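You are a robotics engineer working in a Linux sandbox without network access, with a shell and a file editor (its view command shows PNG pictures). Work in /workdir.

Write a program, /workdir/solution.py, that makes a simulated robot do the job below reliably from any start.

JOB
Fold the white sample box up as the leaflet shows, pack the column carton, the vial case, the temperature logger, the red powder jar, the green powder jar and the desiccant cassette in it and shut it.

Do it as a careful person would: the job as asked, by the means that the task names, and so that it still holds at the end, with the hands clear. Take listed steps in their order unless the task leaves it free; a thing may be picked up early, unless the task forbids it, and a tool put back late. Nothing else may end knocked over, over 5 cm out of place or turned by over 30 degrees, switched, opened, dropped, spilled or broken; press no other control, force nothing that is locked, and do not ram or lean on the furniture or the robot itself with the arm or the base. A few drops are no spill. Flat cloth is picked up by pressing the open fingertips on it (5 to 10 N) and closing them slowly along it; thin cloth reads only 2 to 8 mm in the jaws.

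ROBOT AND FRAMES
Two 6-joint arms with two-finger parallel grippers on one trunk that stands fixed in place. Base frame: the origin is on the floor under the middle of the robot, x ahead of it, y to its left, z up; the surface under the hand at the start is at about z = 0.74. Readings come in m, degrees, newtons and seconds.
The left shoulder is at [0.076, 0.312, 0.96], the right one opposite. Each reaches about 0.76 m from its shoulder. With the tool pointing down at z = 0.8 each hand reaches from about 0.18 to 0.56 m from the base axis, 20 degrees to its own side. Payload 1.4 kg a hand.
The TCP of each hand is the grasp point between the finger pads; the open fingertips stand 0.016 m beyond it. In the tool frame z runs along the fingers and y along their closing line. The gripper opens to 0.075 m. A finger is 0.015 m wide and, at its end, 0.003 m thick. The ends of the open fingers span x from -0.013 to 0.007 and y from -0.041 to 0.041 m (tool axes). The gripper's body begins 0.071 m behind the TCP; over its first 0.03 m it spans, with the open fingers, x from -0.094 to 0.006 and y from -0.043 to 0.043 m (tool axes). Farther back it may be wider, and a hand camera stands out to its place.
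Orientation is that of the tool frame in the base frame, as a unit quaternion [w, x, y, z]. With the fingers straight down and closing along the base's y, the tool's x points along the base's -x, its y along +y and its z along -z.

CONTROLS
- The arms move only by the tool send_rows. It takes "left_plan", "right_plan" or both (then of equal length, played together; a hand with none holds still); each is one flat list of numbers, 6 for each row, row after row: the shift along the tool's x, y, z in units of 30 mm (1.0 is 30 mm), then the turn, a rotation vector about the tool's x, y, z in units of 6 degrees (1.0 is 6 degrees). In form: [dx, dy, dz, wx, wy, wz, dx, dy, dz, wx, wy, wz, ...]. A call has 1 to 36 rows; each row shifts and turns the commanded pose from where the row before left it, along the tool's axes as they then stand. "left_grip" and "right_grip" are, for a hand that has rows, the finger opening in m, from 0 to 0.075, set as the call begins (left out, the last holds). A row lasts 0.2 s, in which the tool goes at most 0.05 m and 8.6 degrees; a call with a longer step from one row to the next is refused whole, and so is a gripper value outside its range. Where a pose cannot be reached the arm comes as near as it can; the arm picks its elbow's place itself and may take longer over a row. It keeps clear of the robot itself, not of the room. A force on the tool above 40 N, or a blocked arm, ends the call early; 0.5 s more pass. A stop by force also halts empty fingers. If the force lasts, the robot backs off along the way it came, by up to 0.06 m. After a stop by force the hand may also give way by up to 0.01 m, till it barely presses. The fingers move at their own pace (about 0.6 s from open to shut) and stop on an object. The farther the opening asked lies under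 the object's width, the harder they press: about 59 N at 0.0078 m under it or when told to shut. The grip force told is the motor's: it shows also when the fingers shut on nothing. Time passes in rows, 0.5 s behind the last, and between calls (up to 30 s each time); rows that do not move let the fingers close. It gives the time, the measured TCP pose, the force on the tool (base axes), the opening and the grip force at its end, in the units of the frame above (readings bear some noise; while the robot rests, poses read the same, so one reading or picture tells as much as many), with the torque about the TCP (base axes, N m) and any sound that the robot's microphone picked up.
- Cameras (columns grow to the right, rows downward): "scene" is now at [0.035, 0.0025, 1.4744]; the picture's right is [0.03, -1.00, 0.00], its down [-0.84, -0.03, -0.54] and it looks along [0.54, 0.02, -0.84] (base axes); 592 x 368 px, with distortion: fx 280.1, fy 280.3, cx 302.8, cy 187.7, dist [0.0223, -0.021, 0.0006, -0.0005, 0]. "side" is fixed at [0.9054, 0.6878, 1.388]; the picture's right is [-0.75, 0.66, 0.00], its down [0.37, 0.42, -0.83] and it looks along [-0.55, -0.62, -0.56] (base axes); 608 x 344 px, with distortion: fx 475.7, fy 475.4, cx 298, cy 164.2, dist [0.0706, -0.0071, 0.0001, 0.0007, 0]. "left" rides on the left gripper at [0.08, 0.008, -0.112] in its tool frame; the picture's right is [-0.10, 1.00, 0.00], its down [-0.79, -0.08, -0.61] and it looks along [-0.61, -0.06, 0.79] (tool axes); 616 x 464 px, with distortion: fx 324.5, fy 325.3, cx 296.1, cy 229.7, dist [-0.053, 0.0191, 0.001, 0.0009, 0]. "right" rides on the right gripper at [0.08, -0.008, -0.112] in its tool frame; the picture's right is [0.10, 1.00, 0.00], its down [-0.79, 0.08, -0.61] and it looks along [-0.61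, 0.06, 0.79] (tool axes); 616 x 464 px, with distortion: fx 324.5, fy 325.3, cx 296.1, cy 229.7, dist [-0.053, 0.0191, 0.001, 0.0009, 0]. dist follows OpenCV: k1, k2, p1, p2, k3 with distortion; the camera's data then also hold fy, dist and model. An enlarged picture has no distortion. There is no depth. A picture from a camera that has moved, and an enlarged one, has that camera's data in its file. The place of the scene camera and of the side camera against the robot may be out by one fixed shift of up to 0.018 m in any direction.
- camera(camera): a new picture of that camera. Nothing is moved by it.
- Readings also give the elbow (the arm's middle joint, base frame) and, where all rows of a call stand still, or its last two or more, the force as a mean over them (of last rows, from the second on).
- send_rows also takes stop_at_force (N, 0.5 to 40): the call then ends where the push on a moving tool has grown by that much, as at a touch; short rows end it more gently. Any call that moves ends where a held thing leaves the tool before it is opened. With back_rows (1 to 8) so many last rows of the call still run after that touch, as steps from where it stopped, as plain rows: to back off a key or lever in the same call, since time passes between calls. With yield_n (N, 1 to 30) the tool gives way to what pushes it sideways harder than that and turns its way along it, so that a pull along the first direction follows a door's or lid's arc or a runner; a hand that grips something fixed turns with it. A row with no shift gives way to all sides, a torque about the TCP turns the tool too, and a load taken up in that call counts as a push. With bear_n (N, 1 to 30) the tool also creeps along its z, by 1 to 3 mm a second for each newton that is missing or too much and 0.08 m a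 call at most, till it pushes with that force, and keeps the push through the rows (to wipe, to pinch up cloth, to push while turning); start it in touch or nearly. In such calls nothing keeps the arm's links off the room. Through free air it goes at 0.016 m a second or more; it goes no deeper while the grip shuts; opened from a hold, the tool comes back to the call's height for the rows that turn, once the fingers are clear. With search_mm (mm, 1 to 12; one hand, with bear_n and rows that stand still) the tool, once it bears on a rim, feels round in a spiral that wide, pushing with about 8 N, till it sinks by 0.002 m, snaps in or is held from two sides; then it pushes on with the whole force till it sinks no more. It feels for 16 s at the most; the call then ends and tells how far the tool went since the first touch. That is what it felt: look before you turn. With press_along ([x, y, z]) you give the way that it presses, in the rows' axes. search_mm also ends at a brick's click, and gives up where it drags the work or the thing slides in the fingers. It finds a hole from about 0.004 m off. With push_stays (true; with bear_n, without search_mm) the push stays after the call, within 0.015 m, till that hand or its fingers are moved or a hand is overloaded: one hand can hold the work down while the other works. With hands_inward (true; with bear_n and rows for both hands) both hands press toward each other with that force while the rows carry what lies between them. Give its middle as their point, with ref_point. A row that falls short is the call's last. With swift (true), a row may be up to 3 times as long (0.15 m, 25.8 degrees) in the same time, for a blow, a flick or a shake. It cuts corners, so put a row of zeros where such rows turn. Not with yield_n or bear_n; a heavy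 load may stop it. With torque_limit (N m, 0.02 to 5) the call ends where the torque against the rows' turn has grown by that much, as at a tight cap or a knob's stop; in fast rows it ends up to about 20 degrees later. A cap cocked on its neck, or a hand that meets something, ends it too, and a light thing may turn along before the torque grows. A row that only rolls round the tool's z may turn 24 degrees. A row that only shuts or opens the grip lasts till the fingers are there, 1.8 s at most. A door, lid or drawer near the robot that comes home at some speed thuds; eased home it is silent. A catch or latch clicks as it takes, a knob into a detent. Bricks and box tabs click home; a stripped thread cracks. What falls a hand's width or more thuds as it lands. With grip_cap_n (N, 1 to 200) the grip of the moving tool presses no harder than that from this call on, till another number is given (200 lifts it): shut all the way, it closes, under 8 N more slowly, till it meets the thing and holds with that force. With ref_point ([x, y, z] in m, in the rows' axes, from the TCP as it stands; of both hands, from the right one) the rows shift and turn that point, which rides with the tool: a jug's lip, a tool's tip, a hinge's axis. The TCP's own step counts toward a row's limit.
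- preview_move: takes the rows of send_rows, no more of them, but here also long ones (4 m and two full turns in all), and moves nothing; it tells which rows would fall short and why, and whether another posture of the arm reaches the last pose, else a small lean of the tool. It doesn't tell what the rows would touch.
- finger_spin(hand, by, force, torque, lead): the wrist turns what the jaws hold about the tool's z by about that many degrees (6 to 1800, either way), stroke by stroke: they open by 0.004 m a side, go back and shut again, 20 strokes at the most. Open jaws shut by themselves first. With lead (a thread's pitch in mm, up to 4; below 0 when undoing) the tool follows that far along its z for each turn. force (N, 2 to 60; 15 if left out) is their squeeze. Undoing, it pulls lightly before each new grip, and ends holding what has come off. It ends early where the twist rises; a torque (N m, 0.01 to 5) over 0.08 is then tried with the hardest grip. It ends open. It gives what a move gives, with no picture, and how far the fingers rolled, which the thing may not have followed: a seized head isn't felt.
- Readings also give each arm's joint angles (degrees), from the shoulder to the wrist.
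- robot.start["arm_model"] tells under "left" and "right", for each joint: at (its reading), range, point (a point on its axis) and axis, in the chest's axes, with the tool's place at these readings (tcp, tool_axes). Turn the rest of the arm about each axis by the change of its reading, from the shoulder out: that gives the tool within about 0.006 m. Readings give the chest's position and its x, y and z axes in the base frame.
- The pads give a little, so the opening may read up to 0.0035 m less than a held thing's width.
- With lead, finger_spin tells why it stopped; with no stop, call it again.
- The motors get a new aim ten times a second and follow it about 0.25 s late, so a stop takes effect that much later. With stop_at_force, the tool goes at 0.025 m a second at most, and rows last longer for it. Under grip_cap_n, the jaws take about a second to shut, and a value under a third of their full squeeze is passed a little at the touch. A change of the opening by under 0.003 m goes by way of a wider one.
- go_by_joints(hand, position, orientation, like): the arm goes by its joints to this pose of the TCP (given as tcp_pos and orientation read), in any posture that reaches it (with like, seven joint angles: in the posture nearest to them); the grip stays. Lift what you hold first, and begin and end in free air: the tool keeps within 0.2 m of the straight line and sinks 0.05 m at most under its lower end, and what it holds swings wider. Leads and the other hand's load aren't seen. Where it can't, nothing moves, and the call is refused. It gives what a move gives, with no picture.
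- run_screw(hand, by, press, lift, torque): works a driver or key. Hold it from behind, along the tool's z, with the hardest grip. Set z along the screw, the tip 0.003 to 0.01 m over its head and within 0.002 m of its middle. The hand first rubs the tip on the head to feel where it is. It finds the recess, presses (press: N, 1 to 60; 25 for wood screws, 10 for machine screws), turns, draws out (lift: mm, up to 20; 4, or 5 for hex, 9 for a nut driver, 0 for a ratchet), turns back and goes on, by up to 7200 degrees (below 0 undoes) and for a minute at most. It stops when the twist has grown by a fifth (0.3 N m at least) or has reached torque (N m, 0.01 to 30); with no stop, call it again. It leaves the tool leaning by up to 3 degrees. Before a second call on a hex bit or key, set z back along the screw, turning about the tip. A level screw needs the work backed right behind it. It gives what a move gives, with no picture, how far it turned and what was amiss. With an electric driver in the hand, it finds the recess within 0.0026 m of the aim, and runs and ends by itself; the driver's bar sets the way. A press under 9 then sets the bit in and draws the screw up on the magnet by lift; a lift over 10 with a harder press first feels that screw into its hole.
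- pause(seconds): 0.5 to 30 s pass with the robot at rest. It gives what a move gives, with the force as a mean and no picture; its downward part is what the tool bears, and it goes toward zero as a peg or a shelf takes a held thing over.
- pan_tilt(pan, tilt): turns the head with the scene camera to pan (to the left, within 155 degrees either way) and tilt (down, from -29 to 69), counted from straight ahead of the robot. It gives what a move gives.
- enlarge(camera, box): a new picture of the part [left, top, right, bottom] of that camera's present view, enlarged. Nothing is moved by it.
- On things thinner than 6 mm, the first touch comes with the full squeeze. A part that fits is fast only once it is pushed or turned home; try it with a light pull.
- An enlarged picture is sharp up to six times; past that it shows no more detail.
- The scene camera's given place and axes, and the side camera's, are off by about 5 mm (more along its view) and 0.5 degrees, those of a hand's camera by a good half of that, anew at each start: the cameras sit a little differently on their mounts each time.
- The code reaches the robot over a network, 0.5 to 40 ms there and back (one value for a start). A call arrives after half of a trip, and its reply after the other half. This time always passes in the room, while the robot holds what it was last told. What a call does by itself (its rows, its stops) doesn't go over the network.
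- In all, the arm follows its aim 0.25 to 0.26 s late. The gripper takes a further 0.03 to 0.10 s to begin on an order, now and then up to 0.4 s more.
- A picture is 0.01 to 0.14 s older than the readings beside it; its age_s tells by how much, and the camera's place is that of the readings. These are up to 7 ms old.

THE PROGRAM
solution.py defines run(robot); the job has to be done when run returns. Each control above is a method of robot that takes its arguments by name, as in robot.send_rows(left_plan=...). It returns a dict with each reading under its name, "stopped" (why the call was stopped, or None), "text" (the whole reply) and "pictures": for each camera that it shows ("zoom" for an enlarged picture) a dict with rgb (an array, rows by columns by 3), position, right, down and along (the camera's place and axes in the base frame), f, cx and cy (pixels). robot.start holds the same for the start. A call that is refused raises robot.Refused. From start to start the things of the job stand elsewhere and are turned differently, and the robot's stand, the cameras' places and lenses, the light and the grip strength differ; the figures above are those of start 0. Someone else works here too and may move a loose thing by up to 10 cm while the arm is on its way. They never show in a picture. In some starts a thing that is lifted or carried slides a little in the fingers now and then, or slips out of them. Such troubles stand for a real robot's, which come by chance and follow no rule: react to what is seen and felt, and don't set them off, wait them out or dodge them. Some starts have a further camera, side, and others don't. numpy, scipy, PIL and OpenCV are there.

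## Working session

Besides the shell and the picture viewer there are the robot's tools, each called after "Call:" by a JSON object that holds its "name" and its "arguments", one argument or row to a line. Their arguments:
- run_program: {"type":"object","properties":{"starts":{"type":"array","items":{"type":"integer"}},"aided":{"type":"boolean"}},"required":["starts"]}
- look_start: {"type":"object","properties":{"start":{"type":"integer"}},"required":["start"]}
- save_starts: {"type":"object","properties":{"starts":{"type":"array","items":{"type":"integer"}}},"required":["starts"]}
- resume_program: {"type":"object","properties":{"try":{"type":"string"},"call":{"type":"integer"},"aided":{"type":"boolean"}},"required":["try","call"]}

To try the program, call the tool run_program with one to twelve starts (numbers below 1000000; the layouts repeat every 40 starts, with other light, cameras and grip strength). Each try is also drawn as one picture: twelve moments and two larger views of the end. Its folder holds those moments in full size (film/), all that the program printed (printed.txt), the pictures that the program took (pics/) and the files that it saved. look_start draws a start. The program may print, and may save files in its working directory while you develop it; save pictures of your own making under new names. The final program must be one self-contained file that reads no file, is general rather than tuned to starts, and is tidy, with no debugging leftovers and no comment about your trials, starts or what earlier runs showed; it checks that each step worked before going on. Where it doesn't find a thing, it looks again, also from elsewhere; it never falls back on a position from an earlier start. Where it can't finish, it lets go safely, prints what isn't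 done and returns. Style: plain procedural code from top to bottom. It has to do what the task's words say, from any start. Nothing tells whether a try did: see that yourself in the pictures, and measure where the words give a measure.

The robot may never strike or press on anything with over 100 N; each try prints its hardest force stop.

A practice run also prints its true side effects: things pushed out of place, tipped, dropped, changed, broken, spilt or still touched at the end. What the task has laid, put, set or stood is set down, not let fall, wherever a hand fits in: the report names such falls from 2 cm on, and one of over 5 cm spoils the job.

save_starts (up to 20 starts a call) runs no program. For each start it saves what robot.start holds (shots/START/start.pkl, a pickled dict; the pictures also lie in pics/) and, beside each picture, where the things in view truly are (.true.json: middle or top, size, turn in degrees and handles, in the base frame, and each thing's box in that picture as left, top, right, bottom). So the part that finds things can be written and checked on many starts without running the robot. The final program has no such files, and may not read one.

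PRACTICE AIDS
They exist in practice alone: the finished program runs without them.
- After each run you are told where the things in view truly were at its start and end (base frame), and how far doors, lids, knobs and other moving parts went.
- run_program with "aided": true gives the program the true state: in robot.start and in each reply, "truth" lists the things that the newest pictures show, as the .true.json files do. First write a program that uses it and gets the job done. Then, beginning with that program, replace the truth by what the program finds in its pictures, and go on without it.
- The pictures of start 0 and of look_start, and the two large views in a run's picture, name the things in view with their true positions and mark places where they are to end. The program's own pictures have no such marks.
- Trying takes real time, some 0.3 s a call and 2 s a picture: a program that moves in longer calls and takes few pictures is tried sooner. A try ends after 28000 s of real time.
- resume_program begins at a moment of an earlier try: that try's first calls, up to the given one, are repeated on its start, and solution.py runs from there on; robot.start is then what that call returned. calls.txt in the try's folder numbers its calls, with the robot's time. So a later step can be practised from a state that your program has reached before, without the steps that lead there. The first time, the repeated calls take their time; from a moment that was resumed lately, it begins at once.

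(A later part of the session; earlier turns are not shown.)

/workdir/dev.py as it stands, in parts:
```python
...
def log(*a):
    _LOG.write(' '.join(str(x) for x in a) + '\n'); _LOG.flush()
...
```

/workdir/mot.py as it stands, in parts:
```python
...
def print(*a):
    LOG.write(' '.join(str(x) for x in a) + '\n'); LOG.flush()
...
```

```bash
cd /workdir && cat src/j_ears.py src/k_front.py src/m_lid.py
```

```text
# ---------------------------------------------------------------- the ears

EARS = ('near', 'front'), ('near', 'back'), ('far', 'back'), ('far', 'front')


def ear_name(ear):
    return '%s %s ear' % ear


def ear_pose(ear, way, angle, height=26, lead=0):
    """The tool astride an ear that is turned by `angle`. `way` tells whether the fingers' straight edge faces the ear's end or its crease;
    `lead` turns the tool further than the ear."""
    name, wall = ear_name(ear), ear[0] + ' wall'
    p, R = panel_pose(name, angles={name: angle, wall: 85})
    out, up = PANELS[name][2], X * SIDES[ear[0]]
    axes = panel_pose(name, angles={name: angle + lead, wall: 85})[1] @ np.array([way * out, np.cross(-up, way * out), -up]).T
    return p + R @ (up * (101.5 + height) + out * (83.1 + 41 + way * 9) + Z * CARD / 2) - axes @ TIP, axes


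def ear_foot(ear):
    """The spot under the ear's wall on which the hand bears down."""
    return on_box(SIDES[ear[0]] * 101.5, 15 if ear[1] == 'front' else -15, 0)


def ear_room(ear, way, lead):
    start = state['angles'][ear_name(ear)]
    poses = ear_pose(ear, way, start, 85, lead), ear_pose(ear, way, 150), ear_pose(ear, way, 70), ear_pose(ear, way, start, 26, lead)
    support = on_table(ear_foot(ear)) - 14
    return support if support < -15 else min(support, room('right', poses, 10))


def best_ear_grip(ear):
    return first_fit([(way, lead) for lead in (0, 12, 24) for way in (-1, 1)], lambda grip: ear_room(ear, *grip), 8)


def turn_ear(ear):
    """Clamp an ear and turn it far round its crease, bearing down through it so that the box stays put."""
    start = state['angles'][ear_name(ear)]
    foot = ear_foot(ear)
    way, lead = best_ear_grip(ear)

    def turn_to(angles, press, **options):
        poses = [ear_pose(ear, way, angle) for angle in angles]
        return glide('right', poses, [wrench(R, -Z * press, R.T @ (foot - p)) for p, R in poses], step=10, swivel=7.5, **options)

    if (swing('right', ear_pose(ear, way, start, 85, lead), grip=40, grip_cap_n=200)
            and glide('right', [ear_pose(ear, way, start, 26, lead)], step=15, rest=0) and set_grip('right', 0, rows=4, grip_cap_n=55)
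            and opening('right') > 1 and turn_to([start + lead], 7) and turn_to(np.linspace(start + lead, 148, 10)[1:], 7, rest=25)):
        turn_to((130, 110, 90), 5, rest=0)
    p, R = where('right')
    glide('right', [(p, R), (p, R), (p - R[:, 2] * 65, R)], step=12, grip=25, grip_cap_n=200, rest=0)
    regain('right')


def fold_ears():
    for _ in range(3):
        for ear in EARS:
            todo = [other for other in EARS if state['angles'][ear_name(other)] < 78]
            if ear in todo:
                if ear_room(ear, *best_ear_grip(ear)) < 5:
                    make_room(lambda: least(ear_room(other, *best_ear_grip(other)) for other in todo), 5, -np.inf)
                    make_room(lambda: ear_room(ear, *best_ear_grip(ear)), 5)
                turn_ear(ear)
                look(ear_name(ear))
    if min(state['angles'][ear_name(ear)] for ear in EARS) < 68:
        raise Trouble('the ears would not stay in')


# ---------------------------------------------------------------- the front wall and its inner wall
# The right hand holds the front wall upright, the left one tucks the inner wall down round the ears and clamps it,
# and the right one presses the wall top until the tabs click into their slots.

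FRONT_ROLL = 31


def front_crease():
    return crease_at('front wall', 1, 28, 4.5)


def stand_front(goal):
    """Raise the front wall toward an angle and hold it there."""
    crease = front_crease()
    pin = widest_pin(crease) + 3.5 * (crease['angle'] > 38)
    pin, start = min(pin, 32.5), np.clip(1.6 * (pin - 32.5), 0, 10) - 2
    if catch_flap(crease, pin, jaw_opening(crease, pin - 1, FRONT_ROLL, goal), FRONT_ROLL, start):
        set_grip('right', None, rows=3, grip_cap_n=14)
    return not state['lost']['right']


def front_upright():
    """See where the held front wall stands and set it upright. False if the finger behind it leaves the inner wall no room."""
    glance(*HEM)
    crease = front_crease()
    pin, width, roll = bite_now(crease)
    goal = jaw_opening(crease, pin, roll, 88)
    if pin + crease['flex'] < 26.5 or abs(goal - width) > 9 or (where('right')[1] @ vec(0, -width / 2, 16) + where('right')[0])[2] > TABLE + 12:
        return False
    if abs(goal - width) > 1:
        set_grip('right', goal, rows=4, grip_cap_n=16)
    return opening('right') < goal + 2.5 and set_grip('right', None, rows=1, grip_cap_n=40)


def hem_pose(y, z, roll, width, lean=11):
    """The left tool with its inner fingertip at (y, z), near the front wall's near end."""
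    R = box_axes() @ turn(-X * roll) @ turn(-Y * lean) @ DOWN
    return on_box(-81, y, z) - R @ vec(6, -width / 2, 16), R


def hem_top_pose(z):
    R = box_axes() @ turn(X * 8) @ turn(Y * 9) @ turn(-Z * 68) @ DOWN
    return on_box(84, 83, z) - R @ vec(-3, 0, 16), R


def hem_room():
    crease = front_crease()
    plunge = hem_pose(72, 30, 22, 46)
    bent = loaded('left', plunge, wrench(plunge[1], box_axes() @ vec(0, 7, -5)))
    press, clamp = hem_top_pose(53), hem_pose(76, 14, 0, 10, 6)
    margins = (lambda: on_table(on_box(-83, 75, 0)), lambda: 485 - norm((press[0] - ARM_BASE['right'])[:2]),
               lambda: room('left', [clamp, raised(clamp, 75), plunge, bent, hem_pose(57, 62, 28, 46)], 46, park_pose('right')),
               lambda: room('right', [loaded('right', press, wrench(press[1], -Z * 29))], 0, to_read('left', clamp)) - 5,
               lambda: room('right', [press, raised(press, 50), bite_pose(crease, 30, 55, FRONT_ROLL), bite_pose(crease, 5, 75, -2, 115)], 52, park_pose('left')) - 5)
    return least(margin() for margin in margins)


def tuck_inner_wall():
    """Press the inner wall down along an arc and pinch it to the front wall."""
    if not arrive('left', hem_pose(63, 98, 28, 46), hem_pose(63, 80, 28, 46), step=15, within=2, grip=46):
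        return False
    for angle, push in ((-8, 2), (8, 5), (25, 7), (42, 8), (58, 8)):
        y, z = 89 - 32 * cos(angle), 57 - 32 * sin(angle)
        pose = hem_pose(y, z, 28 if angle < 50 else 22, 46)
        load = wrench(pose[1], box_axes() @ vec(0, sin(max(angle, 0)), -cos(angle)) * push, vec(6, -23, 16))
        if not glide('left', [pose], [load], rest=2, trail=72) or where('left')[0][2] - pose[0][2] > max(15, 54 - z):
            return False
    return (glide('left', [hem_pose(73, 27, 16, 28)], box_axes() @ vec(0, 6, -5), grip=28, grip_cap_n=55, rest=3, trail=76)
            and glide('left', [hem_pose(75, 26, 12, 16)], box_axes() @ vec(0, 2, -6), grip=0, rest=3, trail=72))


def leave_hem():
    """Draw the right hand out from beside the left one."""
    p, R = where('right')
    way = [(p + box_axes() @ vec(*by), R) for by in ((0, 0, 0), (7, 1, 14), (22, -6, 44), (40, -30, 74), (45, -100, 105))]
    return glide('right', way, step=12, rest=0, grip=opening('right') + 4, grip_cap_n=200)


def clamp_hem():
    """Take the hem deep between the left fingers."""
    for y, z, roll, width, push in ((78, 34, 4, 12, (0, 0, -5)), (74, 32, 2, 22, (0, 1, -2)), (74, 14, 2, 22, (0, 1, -7)), (79, 14, 0, 10, (0, 0, -5))):
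        if not glide('left', [hem_pose(y, z, roll, width, 6)], box_axes() @ vec(*push), grip=width * (width > 20), grip_cap_n=200, rest=3):
            return False
    return True


def press_hem():
    """Press the wall top down while the left fingers let the inner wall slip into its slots."""
    park('right')
    state['angles'].update(dict.fromkeys(SIDE_WALLS, 88))
    glance(*HEM)
    top, clicks = hem_top_pose(53), state['clicks']
    aside = top[0] + box_axes() @ vec(0, -90, 50), top[1]
    if (swing('right', aside, grip=0, grip_cap_n=20) and arrive('right', raised(top, 40), raised(top, 12), step=20, within=1.5)
            and glide('left', [where('left')], grip=0, grip_cap_n=6, rest=3) and glide('right', [top], -Z * 10) and glide('right', [top], -Z * 29, rest=30)):
        for width, press in ((15, 29), (26, 29), (0, 29), (26, 29), (0, 31), (26, 31), (0, 33), (26, 33)):
            if state['clicks'] > clicks + 1 or not (glide('right', [top], -Z * press, rest=0) and set_grip('left', width, rows=7, grip_cap_n=30)):
                break
        set_grip('left', 30, rows=15, grip_cap_n=200)
    lift_off('right', 50)
    withdraw('right')


def make_hem():
    make_room(hem_room, 0)
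    if not (stand_front(86) and front_upright()):
        dwell(3)
        let_go(front_crease())
    elif swing('left', hem_pose(140, 112, 28, 44), grip=44, grip_cap_n=200) and tuck_inner_wall():
        if leave_hem() and clamp_hem():
            press_hem()
        # A hem that isn't locked springs apart and would cling to half-open fingers.
        glide('left', [raised(where('left'), 12)], grip=72, grip_cap_n=200, rest=4)
        lift_off('left', 85)
    else:
        p, R = where('left')
        glide('left', [(p, R), hem_pose(60, 62, 28, 46), hem_pose(63, 100, 28, 46), hem_pose(140, 110, 28, 46)], step=12, grip=46, rest=0)
        let_go(front_crease())


def hem_locked():
    angles = state['angles']
    return angles['front wall'] > 82 and angles['wall top'] > 74 and flap_angle('inner wall') > 168


def roll_in_front():
    for _ in range(12):
        state['most press'] = 25
        if flap_angle('front wall') < 13:
            crease_flap('inner wall', 81, 62, 58)
            crease_flap('front wall', 25, 18, 15)
        if flap_angle('front wall') < 42.5:
            make_room(lambda: bite_room(front_crease()), 3)
            if stand_front(82):
                dwell(5)
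            let_go(front_crease())
        else:
            make_hem()
        look(*HEM)
        if hem_locked():
            state['angles'].update({**dict.fromkeys(SIDE_WALLS, 89), **{side + ' front ear': 90 for side in SIDES}})
            return
    raise Trouble('the inner wall would not lock')


# ---------------------------------------------------------------- the back wall and the lid

def flap_pose(back, lid, height):
    """The right tool astride the lid's flap, with the back wall and the lid at the given angles."""
    p, R = panel_pose('lid flap', angles={**state['angles'], 'back wall': back, 'lid': lid})
    axes = R @ turn(X * 90) @ turn(-Y * 12) @ DOWN
    return p + R @ (PANELS['lid flap'][1] - Y * height) - axes @ TIP, axes


def sweep_pose(back, lid, reach=24):
    """The closed right jaws behind the lid's top end, `reach` mm past it."""
    p, R = panel_pose('lid', angles={'back wall': back, 'lid': lid})
    roll = np.interp(back + lid, (45, 100, 150), (45, 20, 10))
    axes = box_axes() @ turn(X * roll) @ turn(-Y * np.interp(back + lid, (30, 80, 130, 165), (10, 25, 25, 10))) @ DOWN
    down = box_axes() @ turn(X * min(roll - 13, 90 - back - lid)) @ -Z
    return p + R @ vec(0, -297.4, 0) + down * reach - axes @ vec(0, 3, 16), axes


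def behind_lid_pose(back, lid, up=0):
    p, R = sweep_pose(back, lid)
    return eased('right', (p + box_axes() @ vec(0, -28, up), R))


def lid_top_pose(lid, along):
    """The closed right fingertips on the lid, `along` mm from its hinge."""
    p, R = panel_pose('lid', angles={'back wall': 90, 'lid': lid})
    axes = box_axes() @ turn(X * 25) @ turn(-Y * 10) @ DOWN
    return p + R @ vec(0, -135.1 - along, -1) - axes @ TIP, axes


def left_tips_pose(x, y, z, roll):
    """The closed left fingertips at a point of the box, with the hand leaning toward the tray."""
    R = box_axes() @ turn(-X * roll) @ DOWN
    return on_box(x, y, z) - R @ TIP, R


def tuck_pose(lid, flap, along):
    """The closed left fingertips on the flap's outer face."""
    p, R = panel_pose('lid flap', angles={'back wall': 90, 'lid': lid, 'lid flap': flap})
    return left_tips_pose(*box_axes().T @ (p + R @ vec(0, -297.4 - along, -1) - on_box(0, 0, 0)), 52)


def lid_room():
    right = [sweep_pose(*step) for step in ((55, 12), (90, 15), (90, 30))] + [behind_lid_pose(40, 0), lid_top_pose(45, 130), lid_top_pose(90, 110)]
    if state['angles']['back wall'] < 25:
        right += [flap_pose(0, 0, 90), flap_pose(0, 0, 16), flap_pose(40, 14, 16), behind_lid_pose(14, 0)]
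    left = left_tips_pose(-20, -10, 3, 35), left_tips_pose(0, 91, 42, 58), left_tips_pose(0, 160, 110, 58), tuck_pose(71, 102, 31)
    margins = (lambda: on_table(on_box(-50, -10, 0)), lambda: room('left', left, 10, park_pose('right')),
               lambda: room('right', right, 10, park_pose('left')) + 4, packing_room, lambda: 4 * (firmest('left', left[0], 14) - 9.5))
    return least(margin() for margin in margins)


def sweep(steps, push=1.6, **options):
    pushes = [box_axes() @ vec(0, sin(back + lid), cos(back + lid)) * push for back, lid in steps]
    return glide('right', [sweep_pose(*step) for step in steps], pushes, step=10, swivel=5, **options)


def get_behind_lid(back, lid):
    return (swing('right', behind_lid_pose(back, lid, 70), grip=0, grip_cap_n=20)
            and glide('right', [behind_lid_pose(back, lid), sweep_pose(back, lid)], step=15, swivel=7, rest=0))


def leave_lid():
    """Draw the right hand back from behind the lid."""
    p, R = where('right')
    glide('right', [eased('right', (p + box_axes() @ vec(0, -45, 15), R))], step=25, rest=0)
    regain('right')


def raise_lid():
    """The left fingertips hold the bottom down while the right hand lifts the lid by its flap and then pushes it up from behind."""
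    for attempt in range(5):
        make_room(lid_room)
        on = left_tips_pose(-20, -10, CARD, 35)
        back, lid = state['angles']['back wall'], state['angles']['lid']
        ready = (swing('left', raised(on, 90), grip=0, grip_cap_n=20)
                 and glide('left', [raised(on, 8), on, on], [np.zeros(3), np.zeros(3), -Z * firmest('left', on, 14) * 0.9 ** attempt], step=12))
        if ready and back + lid < 11:
            ready = (swing('right', flap_pose(back, lid, 90), grip=40, grip_cap_n=200) and arrive('right', flap_pose(back, lid, 16), step=20, within=2)
                     and set_grip('right', 0, rows=4, grip_cap_n=25) and opening('right') > 1)
            steps = (8, 8), (22, 14), (45, 14)
            ready = (ready and glide('right', [flap_pose(*step, 16) for step in steps],
                                     [box_axes() @ vec(0, sin(step[0]), cos(step[0])) * 1.5 for step in steps], step=10, rest=12)
                     and glide('right', [flap_pose(24, 3, 16)], step=12, rest=0))
            p, R = where('right')
            glide('right', [(p, R), (p, R), (p - R[:, 2] * 45, R), (p - R[:, 2] * 45 + Z * 30, R)], step=12, grip=45, grip_cap_n=200, rest=0)
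            back, lid = 14, 0
        if ready and get_behind_lid(back, lid):
            if sweep([step for step in ((22, 6), (35, 12), (55, 14), (75, 14), (90, 17)) if step[0] > back], rest=20):
                sweep([(75, 14), (50, 6), (40, 0)], 0, rest=0)
            leave_lid()
        lift_off('left', 95)
        look(*LID)
        if state['angles']['back wall'] > 28:
            return
    raise Trouble('the lid would not stay up')


def lower_lid():
    """Bring the lid down to just above the front wall, with the left fingertips keeping the box from sliding."""
    back, lid = state['angles']['back wall'], state['angles']['lid']
    if not (swing('left', left_tips_pose(0, 130, 100, 58), grip=0, grip_cap_n=20)
            and arrive('left', left_tips_pose(0, 110, 42, 58), left_tips_pose(0, 91, 42, 58), step=15, within=2) and get_behind_lid(back, lid)):
        return False
    steps = [step for step in ((60, 14), (78, 14), (90, 16), (90, 30)) if sum(step) > back + lid + 4]
    if steps and not sweep(steps, rest=0):
        return False
    for lid, along in ((45, 130), (58, 118), (70, 110)):
        if lid == 70 and not glide('left', [left_tips_pose(0, 135, 50, 58), left_tips_pose(0, 135, 100, 58)], step=15, rest=0):
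            return False
        pose = lid_top_pose(lid, along)
        if not glide('right', [pose], box_axes() @ vec(0, cos(lid), -sin(lid)) * 1.2, step=8, rest=2) or where('right')[0][2] > pose[0][2] + 9:
            return False
    return True


def tuck_flap():
    """Push the flap in behind the front wall while the lid comes down."""
    start = min(state['angles']['lid flap'], 80)
    if not arrive('left', tuck_pose(71, start - 25, 34), step=15, within=2):
        return False
    push = 1
    for flap in (start - 5, 90, 108, 108, 108):
        pose, way = tuck_pose(71, flap, 31), box_axes() @ vec(0, cos(70 + flap), -sin(70 + flap))
        if not glide('left', [pose], way * push, rest=2):
            return False
        short = (fingertips(pose) - fingertips(where('left'))) @ way
        if flap > 100 and short < 1.5:
            break
        push += 2 if flap < 100 else min(0.5 + 0.3 * short, 2)
    goal = lid_top_pose(80, 110)
    for flap, press in ((106, 3), (112, 3), (118, 5)):
        if not glide_both({'right': [goal], 'left': [tuck_pose(76, flap, 30)]}, {'right': -Z * press, 'left': box_axes() @ -Y * push}):
            break
        if where('right')[0][2] < goal[0][2] + 4:
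            return True
        push += 1
    return False


def lid_shut():
    """Look at the lid, which is open if anything in the box shows."""
    park(*HANDS)
    view = box_view(state['place'], 60)
    if any(found and norm(found['foot'] - on_box(0, 0, 0)) < 130 for found in (find_thing(name, view) for name in GOODS)):
        look(*LID)
        return False
    look(*LID, 'lid flap')
    angles = state['angles']
    return angles['back wall'] > 82 and angles['back wall'] + angles['lid'] > 175.5 and angles['lid flap'] > 70


def shut_lid():
    for _ in range(4):
        make_room(lid_room, 0)
        tucked = state['angles']['back wall'] + state['angles']['lid'] > 166 and state['angles']['lid flap'] > 70
        if tucked:
            tucked = swing('right', raised(lid_top_pose(80, 110), 50), grip=0, grip_cap_n=20)
        else:
            tucked = lower_lid() and tuck_flap()
            p, R = where('left')
            glide('left', [(p + box_axes() @ vec(0, 30, 15), R), (p + box_axes() @ vec(0, 110, 70), R)], step=20, rest=0)
        if tucked and glide('right', [lid_top_pose(91, 110)], -Z * 6, rest=2) and glide('right', [lid_top_pose(91, 110)], -Z * 11, rest=30):
            lift_off('right', 70)
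        else:
            glide('right', [lid_top_pose(45, 130), sweep_pose(90, 16), sweep_pose(60, 14), sweep_pose(40, 8)], step=15, swivel=7, rest=0)
            leave_lid()
        if lid_shut():
            return
    raise Trouble('the lid would not stay shut')
```

```bash
cd /workdir && awk '/CHECKPOINT s4_/{f=1} f{print} /CHECKPOINT s5_/{exit}' runs/084_start14/log.txt | cut -c1-170
```

```text
CHECKPOINT s4_384 t 789.3
   real 1707 cpu 43
  make room -15 [ 404. -144.    0.]
  shifted wall
  look #393 t811  () [ 403. -147.    0.] 0.32 
-- near wing side 1 a0 room 13 P25
     firm d9 o52 r-2 f27 g11 nW=0 b-0
     roll d8 o51 r16 f28 g10 nW=24 b-0
     roll d6 o26 r33 f21 g0 nW=12 b-0
  look #406 t835 nW=11 (nW=12) [ 402. -148.   -0.] 0.34 
-- near wing side 1 a11 room 12 P25
     firm d10 o52 r-2 f27 g11 nW=11 b0
     roll d9 o50 r16 f27 g13 nW=36 b0
     roll d6 o45 r35 f27 g8 nW=60 b0
  look #419 t859 nW=27 (nW=30) [ 402. -148.   -0.] 0.33 
-- near wing side 1 a27 room 15 P25
     roll d26 o37 r14 f25 g0 nW=91 b-1
     roll d25 o36 r30 f26 g0 nW=103 b-1
     draw d25 o22 r30 f22 g0 nW=131 b-1
  look #432 t884 nW=74 (nW=74) [ 402. -149.   -0.] 0.32 
-- near wing side 1 a74 room 10 P25
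     flat 112 d47 o51 r29 f19 g0 nW=110 b0
     flat 132 d46 o38 r30 f23 g0 nW=134 b0
     flat 152 d46 o29 r24 f18 g0 nW=153 b0
     flat 160 d46 o27 r19 f18 g0 nW=160 b0
  look #444 t910 nW=95 (nW=94) [ 402. -149.   -0.] 0.31 
-- far wing side 1 a0 room 15 P25
     firm d22 o56 r-3 f25 g12 fW=0 b0
     roll d22 o53 r16 f23 g12 fW=28 b0
     roll d17 o13 r32 f8 g0 fW=14 b-1
  look #457 t937 fW=13 (fW=14) [ 402. -148.   -0.] 0.32 
-- far wing side 1 a13 room 15 P25
     firm d26 o59 r-3 f26 g10 fW=14 b0
     roll d17 o46 r17 f21 g8 fW=42 b-1
     roll d15 o36 r34 f17 g7 fW=54 b-8
  look #470 t962 fW=24 (fW=26) [ 394. -146.   -2.] 0.32 
-- far wing side 1 a24 room 18 P25
     roll d37 o32 r13 f24 g5 fW=104 b1
     roll d34 o31 r31 f17 g0 fW=116 b1
     draw d33 o26 r31 f15 g2 fW=126 b1
  look #483 t988 fW=72 (fW=72) [ 395. -146.   -2.] 0.31 
-- far wing side 1 a72 room 18 P25
     flat 112 d57 o52 r28 f19 g0 fW=111 b-0
     flat 132 d57 o42 r27 f21 g0 fW=127 b-0
     flat 152 d55 o34 r22 f19 g0 fW=144 b-0
     flat 160 d54 o30 r17 f20 g0 fW=156 b-0
  look #495 t1013 fW=92 (fW=91) [ 396. -146.   -1.] 0.32 
-- lid flap side -1 a0 room 27 P25
     firm d10 o51 r-3 f25 g10 LF=1 b2
     roll d10 o50 r15 f26 g10 LF=24 b2
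     roll d6 o43 r35 f27 g8 LF=45 b1
  look #508 t1038 LF=13 (LF=20) [ 395. -147.   -1.] 0.32 
-- lid flap side -1 a13 room 27 P25
     roll d23 o56 r15 f22 g9 LF=50 b2
     roll d17 o39 r31 f25 g0 LF=81 b-1
  look #520 t1060 LF=52 (LF=46) [ 395. -146.   -1.] 0.30 
-- lid flap side -1 a52 room 27 P25
     flat 77 d38 o63 r27 f20 g0 LF=64 b-2
     flat 113 d29 o37 r31 f20 g1 LF=59 b-27
  look #530 t1081 LF=52 (LF=46) [ 396. -120.   -1.] 0.30 
-- lid flap side -1 a52 room 28 P25
     flat 77 d39 o64 r26 f21 g0 LF=61 b-3
     flat 117 d29 o37 r32 f20 g3 LF=57 b-27
  look #540 t1102 LF=52 (LF=46) [397. -93.  -1.] 0.29 
-- lid flap side -1 a52 room 28 P25
     flat 77 d40 o65 r26 f22 g0 LF=60 b-4
     flat 112 d32 o41 r31 f20 g2 LF=56 b-23
     flat 121 d29 o30 r31 f24 g22 LF=55 b-32
  look #551 t1125 LF=52 (LF=45) [396. -61.  -1.] 0.28 
-- lid flap side -1 a52 room 29 P25
     flat 77 d43 o67 r26 f21 g0 LF=69 b0
     flat 112 d34 o44 r33 f18 g3 LF=62 b-21
     flat 125 d28 o31 r32 f23 g21 LF=56 b-31
  look #562 t1149 LF=52 (LF=46) [396. -31.  -1.] 0.27 
-- lid flap side -1 a52 room 30 P25
     flat 77 d42 o67 r26 f20 g0 LF=66 b-1
     flat 112 d33 o43 r33 f20 g2 LF=55 b-23
     flat 129 d27 o30 r32 f24 g23 LF=52 b-31
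  #570 STOP row 2 (right hand): the force on the tool passed its limit  of 4
     stop d27 o40 r33 f2 g0 LF=45 b-30
  look #574 t1172 LF=50 (LF=45) [397.  -0.  -1.] 0.27 
-- lid flap side -1 a50 room 30 P18
     flat 77 d39 o66 r27 f21 g0 LF=57 b-1
     flat 112 d26 o40 r33 f20 g3 LF=46 b-21
     flat 133 d18 o24 r33 f22 g23 LF=46 b-27
  look #585 t1195 LF=38 (LF=37) [400.  24.  -1.] 0.25 
-- lid flap side -1 a38 room 30 P20
     roll d33 o43 r15 f23 g0 LF=92 b4
     roll d33 o42 r30 f22 g0 LF=103 b4
     draw d33 o33 r30 f21 g0 LF=117 b4
  look #598 t1219 LF=68 (LF=66) [400.  21.  -1.] 0.26 
CHECKPOINT s5_598 t 1218.6
```

```bash
cd /workdir && ls runs | sed 's/_start.*//' | sort -u | tail -12 | tr '\n' ' '; cat > t28.py <<'E'
import glob,re
for f in sorted(glob.glob('runs/0[78]*_start*/log.txt')):
    L=open(f).read().split('\n')
    for i,l in enumerate(L):
        m=re.match(r'-- (.*) side (-?1) a(\d+)',l)
        if m and 34<=int(m.group(3))<=64:
            j=i+1
            while j<len(L) and not L[j].startswith('  look') and not L[j].startswith('--'): j+=1
            kind=L[i+1].split()[0] if i+1<len(L) and L[i+1].split() else ''
            print(f[5:16], m.group(1), m.group(2), 'a'+m.group(3), kind, '|', ' '.join(L[j-1].split()[1:])[:50], '|', re.sub(r'.*t\d+ ','',L[j])[:34] if j<len(L) else '')
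E
python3 t28.py | cut -c1-150
```

```text
073 074 075 076 077 078 079 080 081 082 083 084 082_start0/ far wall -1 a38 roll | d32 o27 r31 f21 fS=122 b0 | fS=72 () [ 389. -222.  -11.] 0.34 
082_start12 near wall 1 a56 flat | STOP row 3 (right hand): the arm was blocked; the  | nS=60 () [422. -86. -37.] 0.40 
082_start12 near wall 1 a60 flat | STOP row 4 (right hand): the arm was blocked; the  | nS=78 () [424. -87. -38.] 0.35 
082_start12 far wall -1 a53 flat | STOP row 2 (right hand): the arm was blocked; the  | fS=66 () [397. -70. -35.] 0.36 
082_start12 inner wall 1 a64 flat | STOP row 4 (right hand): the arm was blocked (fore | I=64 () [ 368. -266.   -5.] 0.29 
082_start12 inner wall 1 a64 flat | STOP row 3 (right hand): the arm was blocked; the  | I=70 () [ 367. -266.   -5.] 0.29 
082_start15 near wall 1 a52 flat | 153 d17 o13 r20 f17 nS=110 b-1 | nS=62 (nS=62) [ 466. -261.   14.] 
082_start15 near wall 1 a62 flat | 157 d16 o16 r22 f16 nS=116 b4 | nS=70 (nS=72) [ 468. -260.   14.] 
082_start17 far wall -1 a60 flat | 153 d47 o28 r19 f22 fS=106 b-18 | fS=64 () [ 397. -175.   -3.] 0.38 
082_start17 far wall -1 a64 flat | 157 d45 o27 r20 f20 fS=136 b-7 | fS=79 () [ 390. -175.   -2.] 0.38 
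082_start17 inner wall 1 a64 flat | 124 d47 o40 r27 f18 I=114 b0 | I=68 () [ 384. -195.    0.] 0.38 
082_start2/ far wall -1 a38 roll | d32 o26 r31 f24 fS=120 b2 | fS=70 () [ 343. -221.  -16.] 0.29 
082_start2/ inner wall 1 a34 roll | d30 o25 r31 f22 I=114 b1 | I=66 () [ 372. -239.   -8.] 0.36 
082_start4/ near wall -1 a62 flat | 153 d25 o19 r21 f16 nS=133 b-4 | nS=76 (nS=78) [ 415. -231.   -0.] 
082_start4/ inner wall 1 a64 flat | 124 d46 o38 r28 f22 I=106 b-4 | I=65 () [ 397. -312.    2.] 0.36 
082_start7/ near wall -1 a53 flat | 153 d21 o15 r20 f16 nS=110 b-8 | nS=60 () [ 444. -188.   10.] 0.44 
082_start7/ near wall -1 a60 flat | 157 d24 o16 r20 f17 nS=111 b-11 | nS=68 () [ 454. -188.    9.] 0.50 
083_start1/ near wall 1 a34 roll | d22 o19 r30 f22 g2 nS=130 b2 | nS=76 nFE=-0 nBE=0 (nBE=0) [ 370. 
083_start1/ inner wall 1 a35 roll | d32 o25 r30 f22 g2 I=96 b2 | I=71 () [ 383. -217.    8.] 0.34 
083_start1/ near wing -1 a36 roll | d29 o26 r30 f21 g0 nW=131 b1 | nW=78 (nW=75) [ 396. -213.    2.] 
083_start1/ far wing 1 a38 roll | d42 o31 r30 f22 g0 fW=121 b-2 | fW=69 (fW=69) [ 387. -208.   -2.] 
083_start11 far wall -1 a60 flat | 149 d43 o24 r34 f21 g3 fS=138 b-2 | fS=81 fFE=0 fBE=0 () [ 357. -138. 
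083_start12 near wall 1 a36 roll | d26 o23 r30 f22 g0 nS=131 b2 | nS=72 nFE=-1 nBE=-1 () [391. -57. 
083_start12 near wing -1 a40 roll | d28 o25 r30 f22 g0 nW=132 b1 | nW=76 (nW=75) [ 386. -226.   -3.] 
083_start15 inner wall 1 a36 roll | d29 o24 r31 f23 g1 I=112 b2 | I=71 () [ 426. -252.    5.] 0.41 
083_start15 near wing -1 a34 roll | d28 o24 r30 f22 g0 nW=128 b-0 | nW=74 (nW=73) [ 393. -201.   -0.] 
083_start17 far wall -1 a39 roll | d29 o23 r30 f19 g2 fS=122 b-1 | fS=72 fFE=-2 fBE=-2 (fBE=0) [ 409.
083_start17 far wing 1 a42 roll | d44 o33 r30 f23 g0 fW=122 b0 | fW=71 (fW=71) [ 397. -174.   -3.] 
083_start3/ far wall -1 a41 #175 | d22 o65 r1 f1 g0 fS=3 b0 | fS=12 fFE=2 fBE=0 (fBE=1) [ 332. -
083_start3/ inner wall 1 a60 flat | 124 d45 o36 r30 f21 g0 I=112 b-0 | I=66 () [ 386. -279.    8.] 0.40 
083_start4/ far wall -1 a58 flat | 149 d44 o25 r34 f20 g2 fS=136 b-5 | fS=80 fFE=-1 fBE=-1 (fS=80 fBE=-1)
083_start5/ far wall -1 a54 flat | 149 d38 o21 r34 f19 g0 fS=121 b-14 | fS=70 fFE=0 fBE=1 (fBE=0) [ 356. -
083_start5/ far wing 1 a62 flat | 160 d48 o24 r22 f20 g2 fW=138 b-3 | fW=81 (fW=80) [ 366. -117.    5.] 
083_start6/ far wall -1 a36 roll | d30 o24 r31 f13 g3 fS=123 b-1 | fS=69 fFE=2 fBE=1 (fBE=0) [ 383. -
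083_start6/ inner wall 1 a60 flat | 124 d49 o40 r30 f20 g0 I=103 b1 | I=70 () [ 420. -271.   -2.] 0.33 
083_start6/ near wing 1 a36 roll | d25 o22 r30 f21 g1 nW=122 b-2 | nW=69 (nW=69) [ 393. -145.    0.] 
083_start6/ far wing 1 a40 roll | d41 o31 r30 f21 g0 fW=127 b1 | fW=74 (fW=73) [ 385. -138.   -2.] 
083_start8/ far wall -1 a34 roll | d22 o28 r30 f12 g1 fS=101 b-7 | fS=57 fFE=-2 fBE=-2 () [ 390. -179
083_start8/ far wall -1 a57 flat | 149 d39 o23 r34 f20 g2 fS=136 b-6 | fS=79 fFE=-1 fBE=-2 () [ 384. -182
083_start8/ near wing 1 a38 roll | d29 o25 r30 f22 g0 nW=128 b-1 | nW=73 (nW=73) [ 406. -178.   -1.] 
083_start8/ far wing 1 a42 roll | d46 o34 r30 f21 g0 fW=120 b-1 | fW=70 (fW=70) [ 396. -173.   -5.] 
083_start9/ inner wall 1 a36 roll | d34 o26 r30 f26 g0 I=104 b1 | I=67 () [ 357. -205.    1.] 0.33 
083_start9/ near wing 1 a37 roll | d28 o25 r31 f21 g0 nW=125 b0 | nW=74 (nW=71) [ 404. -205.   -9.] 
084_start0/ inner wall 1 a35 roll | d33 o22 r30 f25 g0 I=48 b4 | I=89 () [ 374. -262.    2.] 0.36 
084_start0/ near wing 1 a36 roll | d27 o23 r30 f22 g0 nW=124 b-2 | nW=73 (nW=70) [ 413. -149.    7.] 
084_start12 near wall 1 a36 roll | d27 o23 r30 f20 g2 nS=126 b1 | nS=70 () [390. -58. -33.] 0.37 
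084_start13 far wall -1 a61 flat | d44 o70 r28 f1 g1 fS=59 b-9 | fS=61 fFE=-0 fBE=-0 (fBE=0) [ 340.
084_start13 far wall -1 a61 flat | d46 o70 r27 f2 g0 fS=59 b-11 | fS=61 fFE=-1 fBE=-0 (fBE=0) [ 326.
084_start13 far wall -1 a61 flat | d45 o70 r27 f1 g1 fS=62 b-9 | fS=60 fFE=-0 fBE=-1 (fBE=0) [ 315.
084_start13 far wall -1 a60 flat | d45 o71 r27 f1 g1 fS=59 b-8 | fS=60 fFE=0 fBE=-1 (fBE=0) [ 304. 
084_start13 far wall -1 a60 flat | d45 o70 r27 f1 g0 fS=61 b-8 | fS=60 fFE=1 fBE=-0 (fBE=0) [ 293. 
084_start13 far wall -1 a60 flat | d46 o70 r27 f1 g1 fS=60 b-9 | fS=62 fFE=0 fBE=-0 (fBE=0) [ 281. 
084_start13 far wall -1 a62 flat | d46 o70 r27 f1 g0 fS=59 b-10 | fS=61 fFE=0 fBE=-0 (fS=58 fBE=0) [
084_start13 far wall -1 a61 flat | d42 o61 r31 f0 g0 fS=61 b-14 | fS=62 fFE=1 fBE=0 (fS=58 fBE=0) [ 
084_start13 far wall -1 a62 flat | d39 o38 r35 f3 g0 fS=79 b-26 | fS=68 fFE=2 fBE=0 (fS=64 fBE=0) [ 
084_start13 far wall -1 a64 flat | 172 d39 o20 r17 f18 g5 fS=139 b-7 | fS=82 fFE=-0 fBE=0 (fBE=-0) [ 328.
084_start13 inner wall 1 a34 roll | d33 o23 r31 f26 g0 I=128 b2 | I=74 () [ 360. -251.   -2.] 0.37 
084_start13 near wing -1 a40 roll | d28 o26 r31 f21 g0 nW=129 b1 | nW=73 (nW=73) [ 388. -198.   -1.] 
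084_start13 far wing 1 a58 flat | 160 d46 o23 r23 f21 g0 fW=146 b-3 | fW=85 (fW=85) [ 387. -198.   -1.] 
084_start14 inner wall 1 a36 roll | d33 o23 r31 f26 g0 I=125 b1 | I=77 () [ 395. -206.   10.] 0.33 
084_start14 lid flap -1 a52 flat | 113 d29 o37 r31 f20 g1 LF=59 b-27 | LF=52 (LF=46) [ 396. -120.   -1.] 
084_start14 lid flap -1 a52 flat | 117 d29 o37 r32 f20 g3 LF=57 b-27 | LF=52 (LF=46) [397. -93.  -1.] 0.2
084_start14 lid flap -1 a52 flat | 121 d29 o30 r31 f24 g22 LF=55 b-32 | LF=52 (LF=45) [396. -61.  -1.] 0.2
084_start14 lid flap -1 a52 flat | 125 d28 o31 r32 f23 g21 LF=56 b-31 | LF=52 (LF=46) [396. -31.  -1.] 0.2
084_start14 lid flap -1 a52 flat | d27 o40 r33 f2 g0 LF=45 b-30 | LF=50 (LF=45) [397.  -0.  -1.] 0.2
084_start14 lid flap -1 a50 flat | 133 d18 o24 r33 f22 g23 LF=46 b-27 | LF=38 (LF=37) [400.  24.  -1.] 0.2
084_start14 lid flap -1 a38 roll | d33 o33 r30 f21 g0 LF=117 b4 | LF=68 (LF=66) [400.  21.  -1.] 0.2
084_start16 near wall 1 a34 roll | d12 o19 r32 f3 g1 nS=94 b-10 | nS=59 () [ 405. -190.  -13.] 0.37 
084_start16 near wall 1 a59 flat | 149 d31 o22 r36 f19 g4 nS=141 b1 | nS=81 nFE=0 nBE=1 (nBE=1) [ 405. -
084_start16 far wall -1 a34 roll | d28 o23 r30 f21 g2 fS=123 b1 | fS=71 () [ 384. -185.  -12.] 0.29 
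084_start16 near wing -1 a38 roll | d27 o24 r30 f22 g0 nW=129 b0 | nW=74 (nW=73) [ 388. -203.   -1.] 
084_start16 far wing 1 a40 roll | d41 o32 r31 f23 g0 fW=124 b1 | fW=72 (fW=72) [ 380. -199.   -4.] 
084_start18 inner wall 1 a60 flat | 139 d42 o29 r31 f18 g0 I=118 b-0 | I=78 () [ 370. -262.    8.] 0.36 
084_start19 near wing 1 a34 roll | d27 o24 r30 f20 g0 nW=128 b0 | nW=73 (nW=73) [ 405. -151.   -0.] 
084_start2/ near wall 1 a35 roll | d23 o21 r30 f22 g2 nS=130 b-0 | nS=72 () [ 354. -229.  -16.] 0.43 
084_start2/ far wall -1 a34 roll | d31 o23 r30 f24 g2 fS=124 b2 | fS=70 () [ 354. -228.  -16.] 0.35 
084_start2/ inner wall 1 a38 roll | d35 o24 r31 f27 g0 I=126 b0 | I=73 () [ 362. -212.    1.] 0.39 
084_start7/ far wall -1 a62 flat | 149 d41 o22 r34 f19 g0 fS=128 b-13 | fS=74 fFE=0 fBE=-0 (fBE=0) [ 366. 
```

```bash
cd /workdir && grep -n -A42 -m1 -- '-- far wall' runs/084_start13/log.txt | cut -c1-190; diff <(sed -n '/^def overbend_flap/,/^def crease_flap/p' src_084/i_crease.py) <(sed -n '/^def overbend_flap/,/^def crease_flap/p' src/i_crease.py)
```

```text
34:-- far wall side -1 a0 room 22 P25
35-     firm d14 o57 r-3 f26 g13 fS=0 b-1
36-     roll d15 o56 r16 f25 g13 fS=24 b-1
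37-     roll d9 o0 r30 f15 g44 fS=13 b-1
38-  look #116 t218 fS=12 () [ 364. -272.  -20.] 0.40 
39--- far wall side -1 a12 room 22 P25
40-     firm d17 o60 r-3 f25 g12 fS=13 b0
41-     roll d17 o57 r16 f26 g11 fS=39 b0
42-     roll d11 o43 r35 f17 g16 fS=50 b-10
43-  look #129 t242 fS=26 () [ 354. -270.  -19.] 0.41 
44--- far wall side -1 a26 room 23 P25
45-     roll d27 o59 r16 f22 g8 fS=56 b-0
46-     roll d23 o32 r30 f20 g0 fS=100 b-2
47-  look #141 t266 fS=61 () [ 353. -270.  -19.] 0.35 
48--- far wall side -1 a61 room 23 P25
49-     flat 77 d52 o74 r26 f16 g0 fS=76 b-1
50-  #147 STOP row 2 (right hand): the force on the tool passed its limit  of 5
51-     stop d44 o70 r28 f1 g1 fS=59 b-9
52-  look #151 t282 fS=61 fFE=-0 fBE=-0 (fBE=0) [ 340. -266.  -19.] 0.35 
53--- far wall side -1 a61 room 24 P18
54-     flat 77 d54 o74 r25 f19 g0 fS=77 b-0
55-  #157 STOP row 2 (right hand): the force on the tool passed its limit  of 4
56-     stop d46 o70 r27 f2 g0 fS=59 b-11
57-  look #161 t298 fS=61 fFE=-1 fBE=-0 (fBE=0) [ 326. -264.  -17.] 0.34 
58--- far wall side -1 a61 room 20 P18
59-     flat 77 d54 o74 r25 f19 g0 fS=77 b-0
60-  #167 STOP row 2 (right hand): the force on the tool passed its limit  of 4
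61-     stop d45 o70 r27 f1 g1 fS=62 b-9
62-  look #171 t314 fS=60 fFE=-0 fBE=-1 (fBE=0) [ 315. -262.  -16.] 0.34 
63--- far wall side -1 a60 room 22 P18
64-     flat 77 d53 o74 r26 f18 g0 fS=78 b0
65-  #177 STOP row 1 (right hand): the force on the tool passed its limit  of 4
66-     stop d45 o71 r27 f1 g1 fS=59 b-8
67-  look #181 t330 fS=60 fFE=0 fBE=-1 (fBE=0) [ 304. -261.  -15.] 0.32 
68--- far wall side -1 a60 room 19 P18
69-     flat 77 d52 o74 r26 f20 g0 fS=75 b1
70-  #187 STOP row 2 (right hand): the force on the tool passed its limit  of 4
71-     stop d45 o70 r27 f1 g0 fS=61 b-8
72-  look #191 t347 fS=60 fFE=1 fBE=-0 (fBE=0) [ 293. -260.  -13.] 0.32 
73--- far wall side -1 a60 room 16 P18
74-     flat 77 d54 o74 r26 f20 g0 fS=77 b0
75-  #197 STOP row 2 (right hand): the force on the tool passed its limit  of 4
76-     stop d46 o70 r27 f1 g1 fS=60 b-9
7,9c7
<         done = bear(crease, [(pin, width, roll)], *load, rest=rest, grip=width, grip_cap_n=cap)
<         if done: trace(crease, 'flat %d' % angle)
<         return done
---
>         return bear(crease, [(pin, width, roll)], *load, rest=rest, grip=width, grip_cap_n=cap)
21d18
<             trace(crease, 'shift')
```

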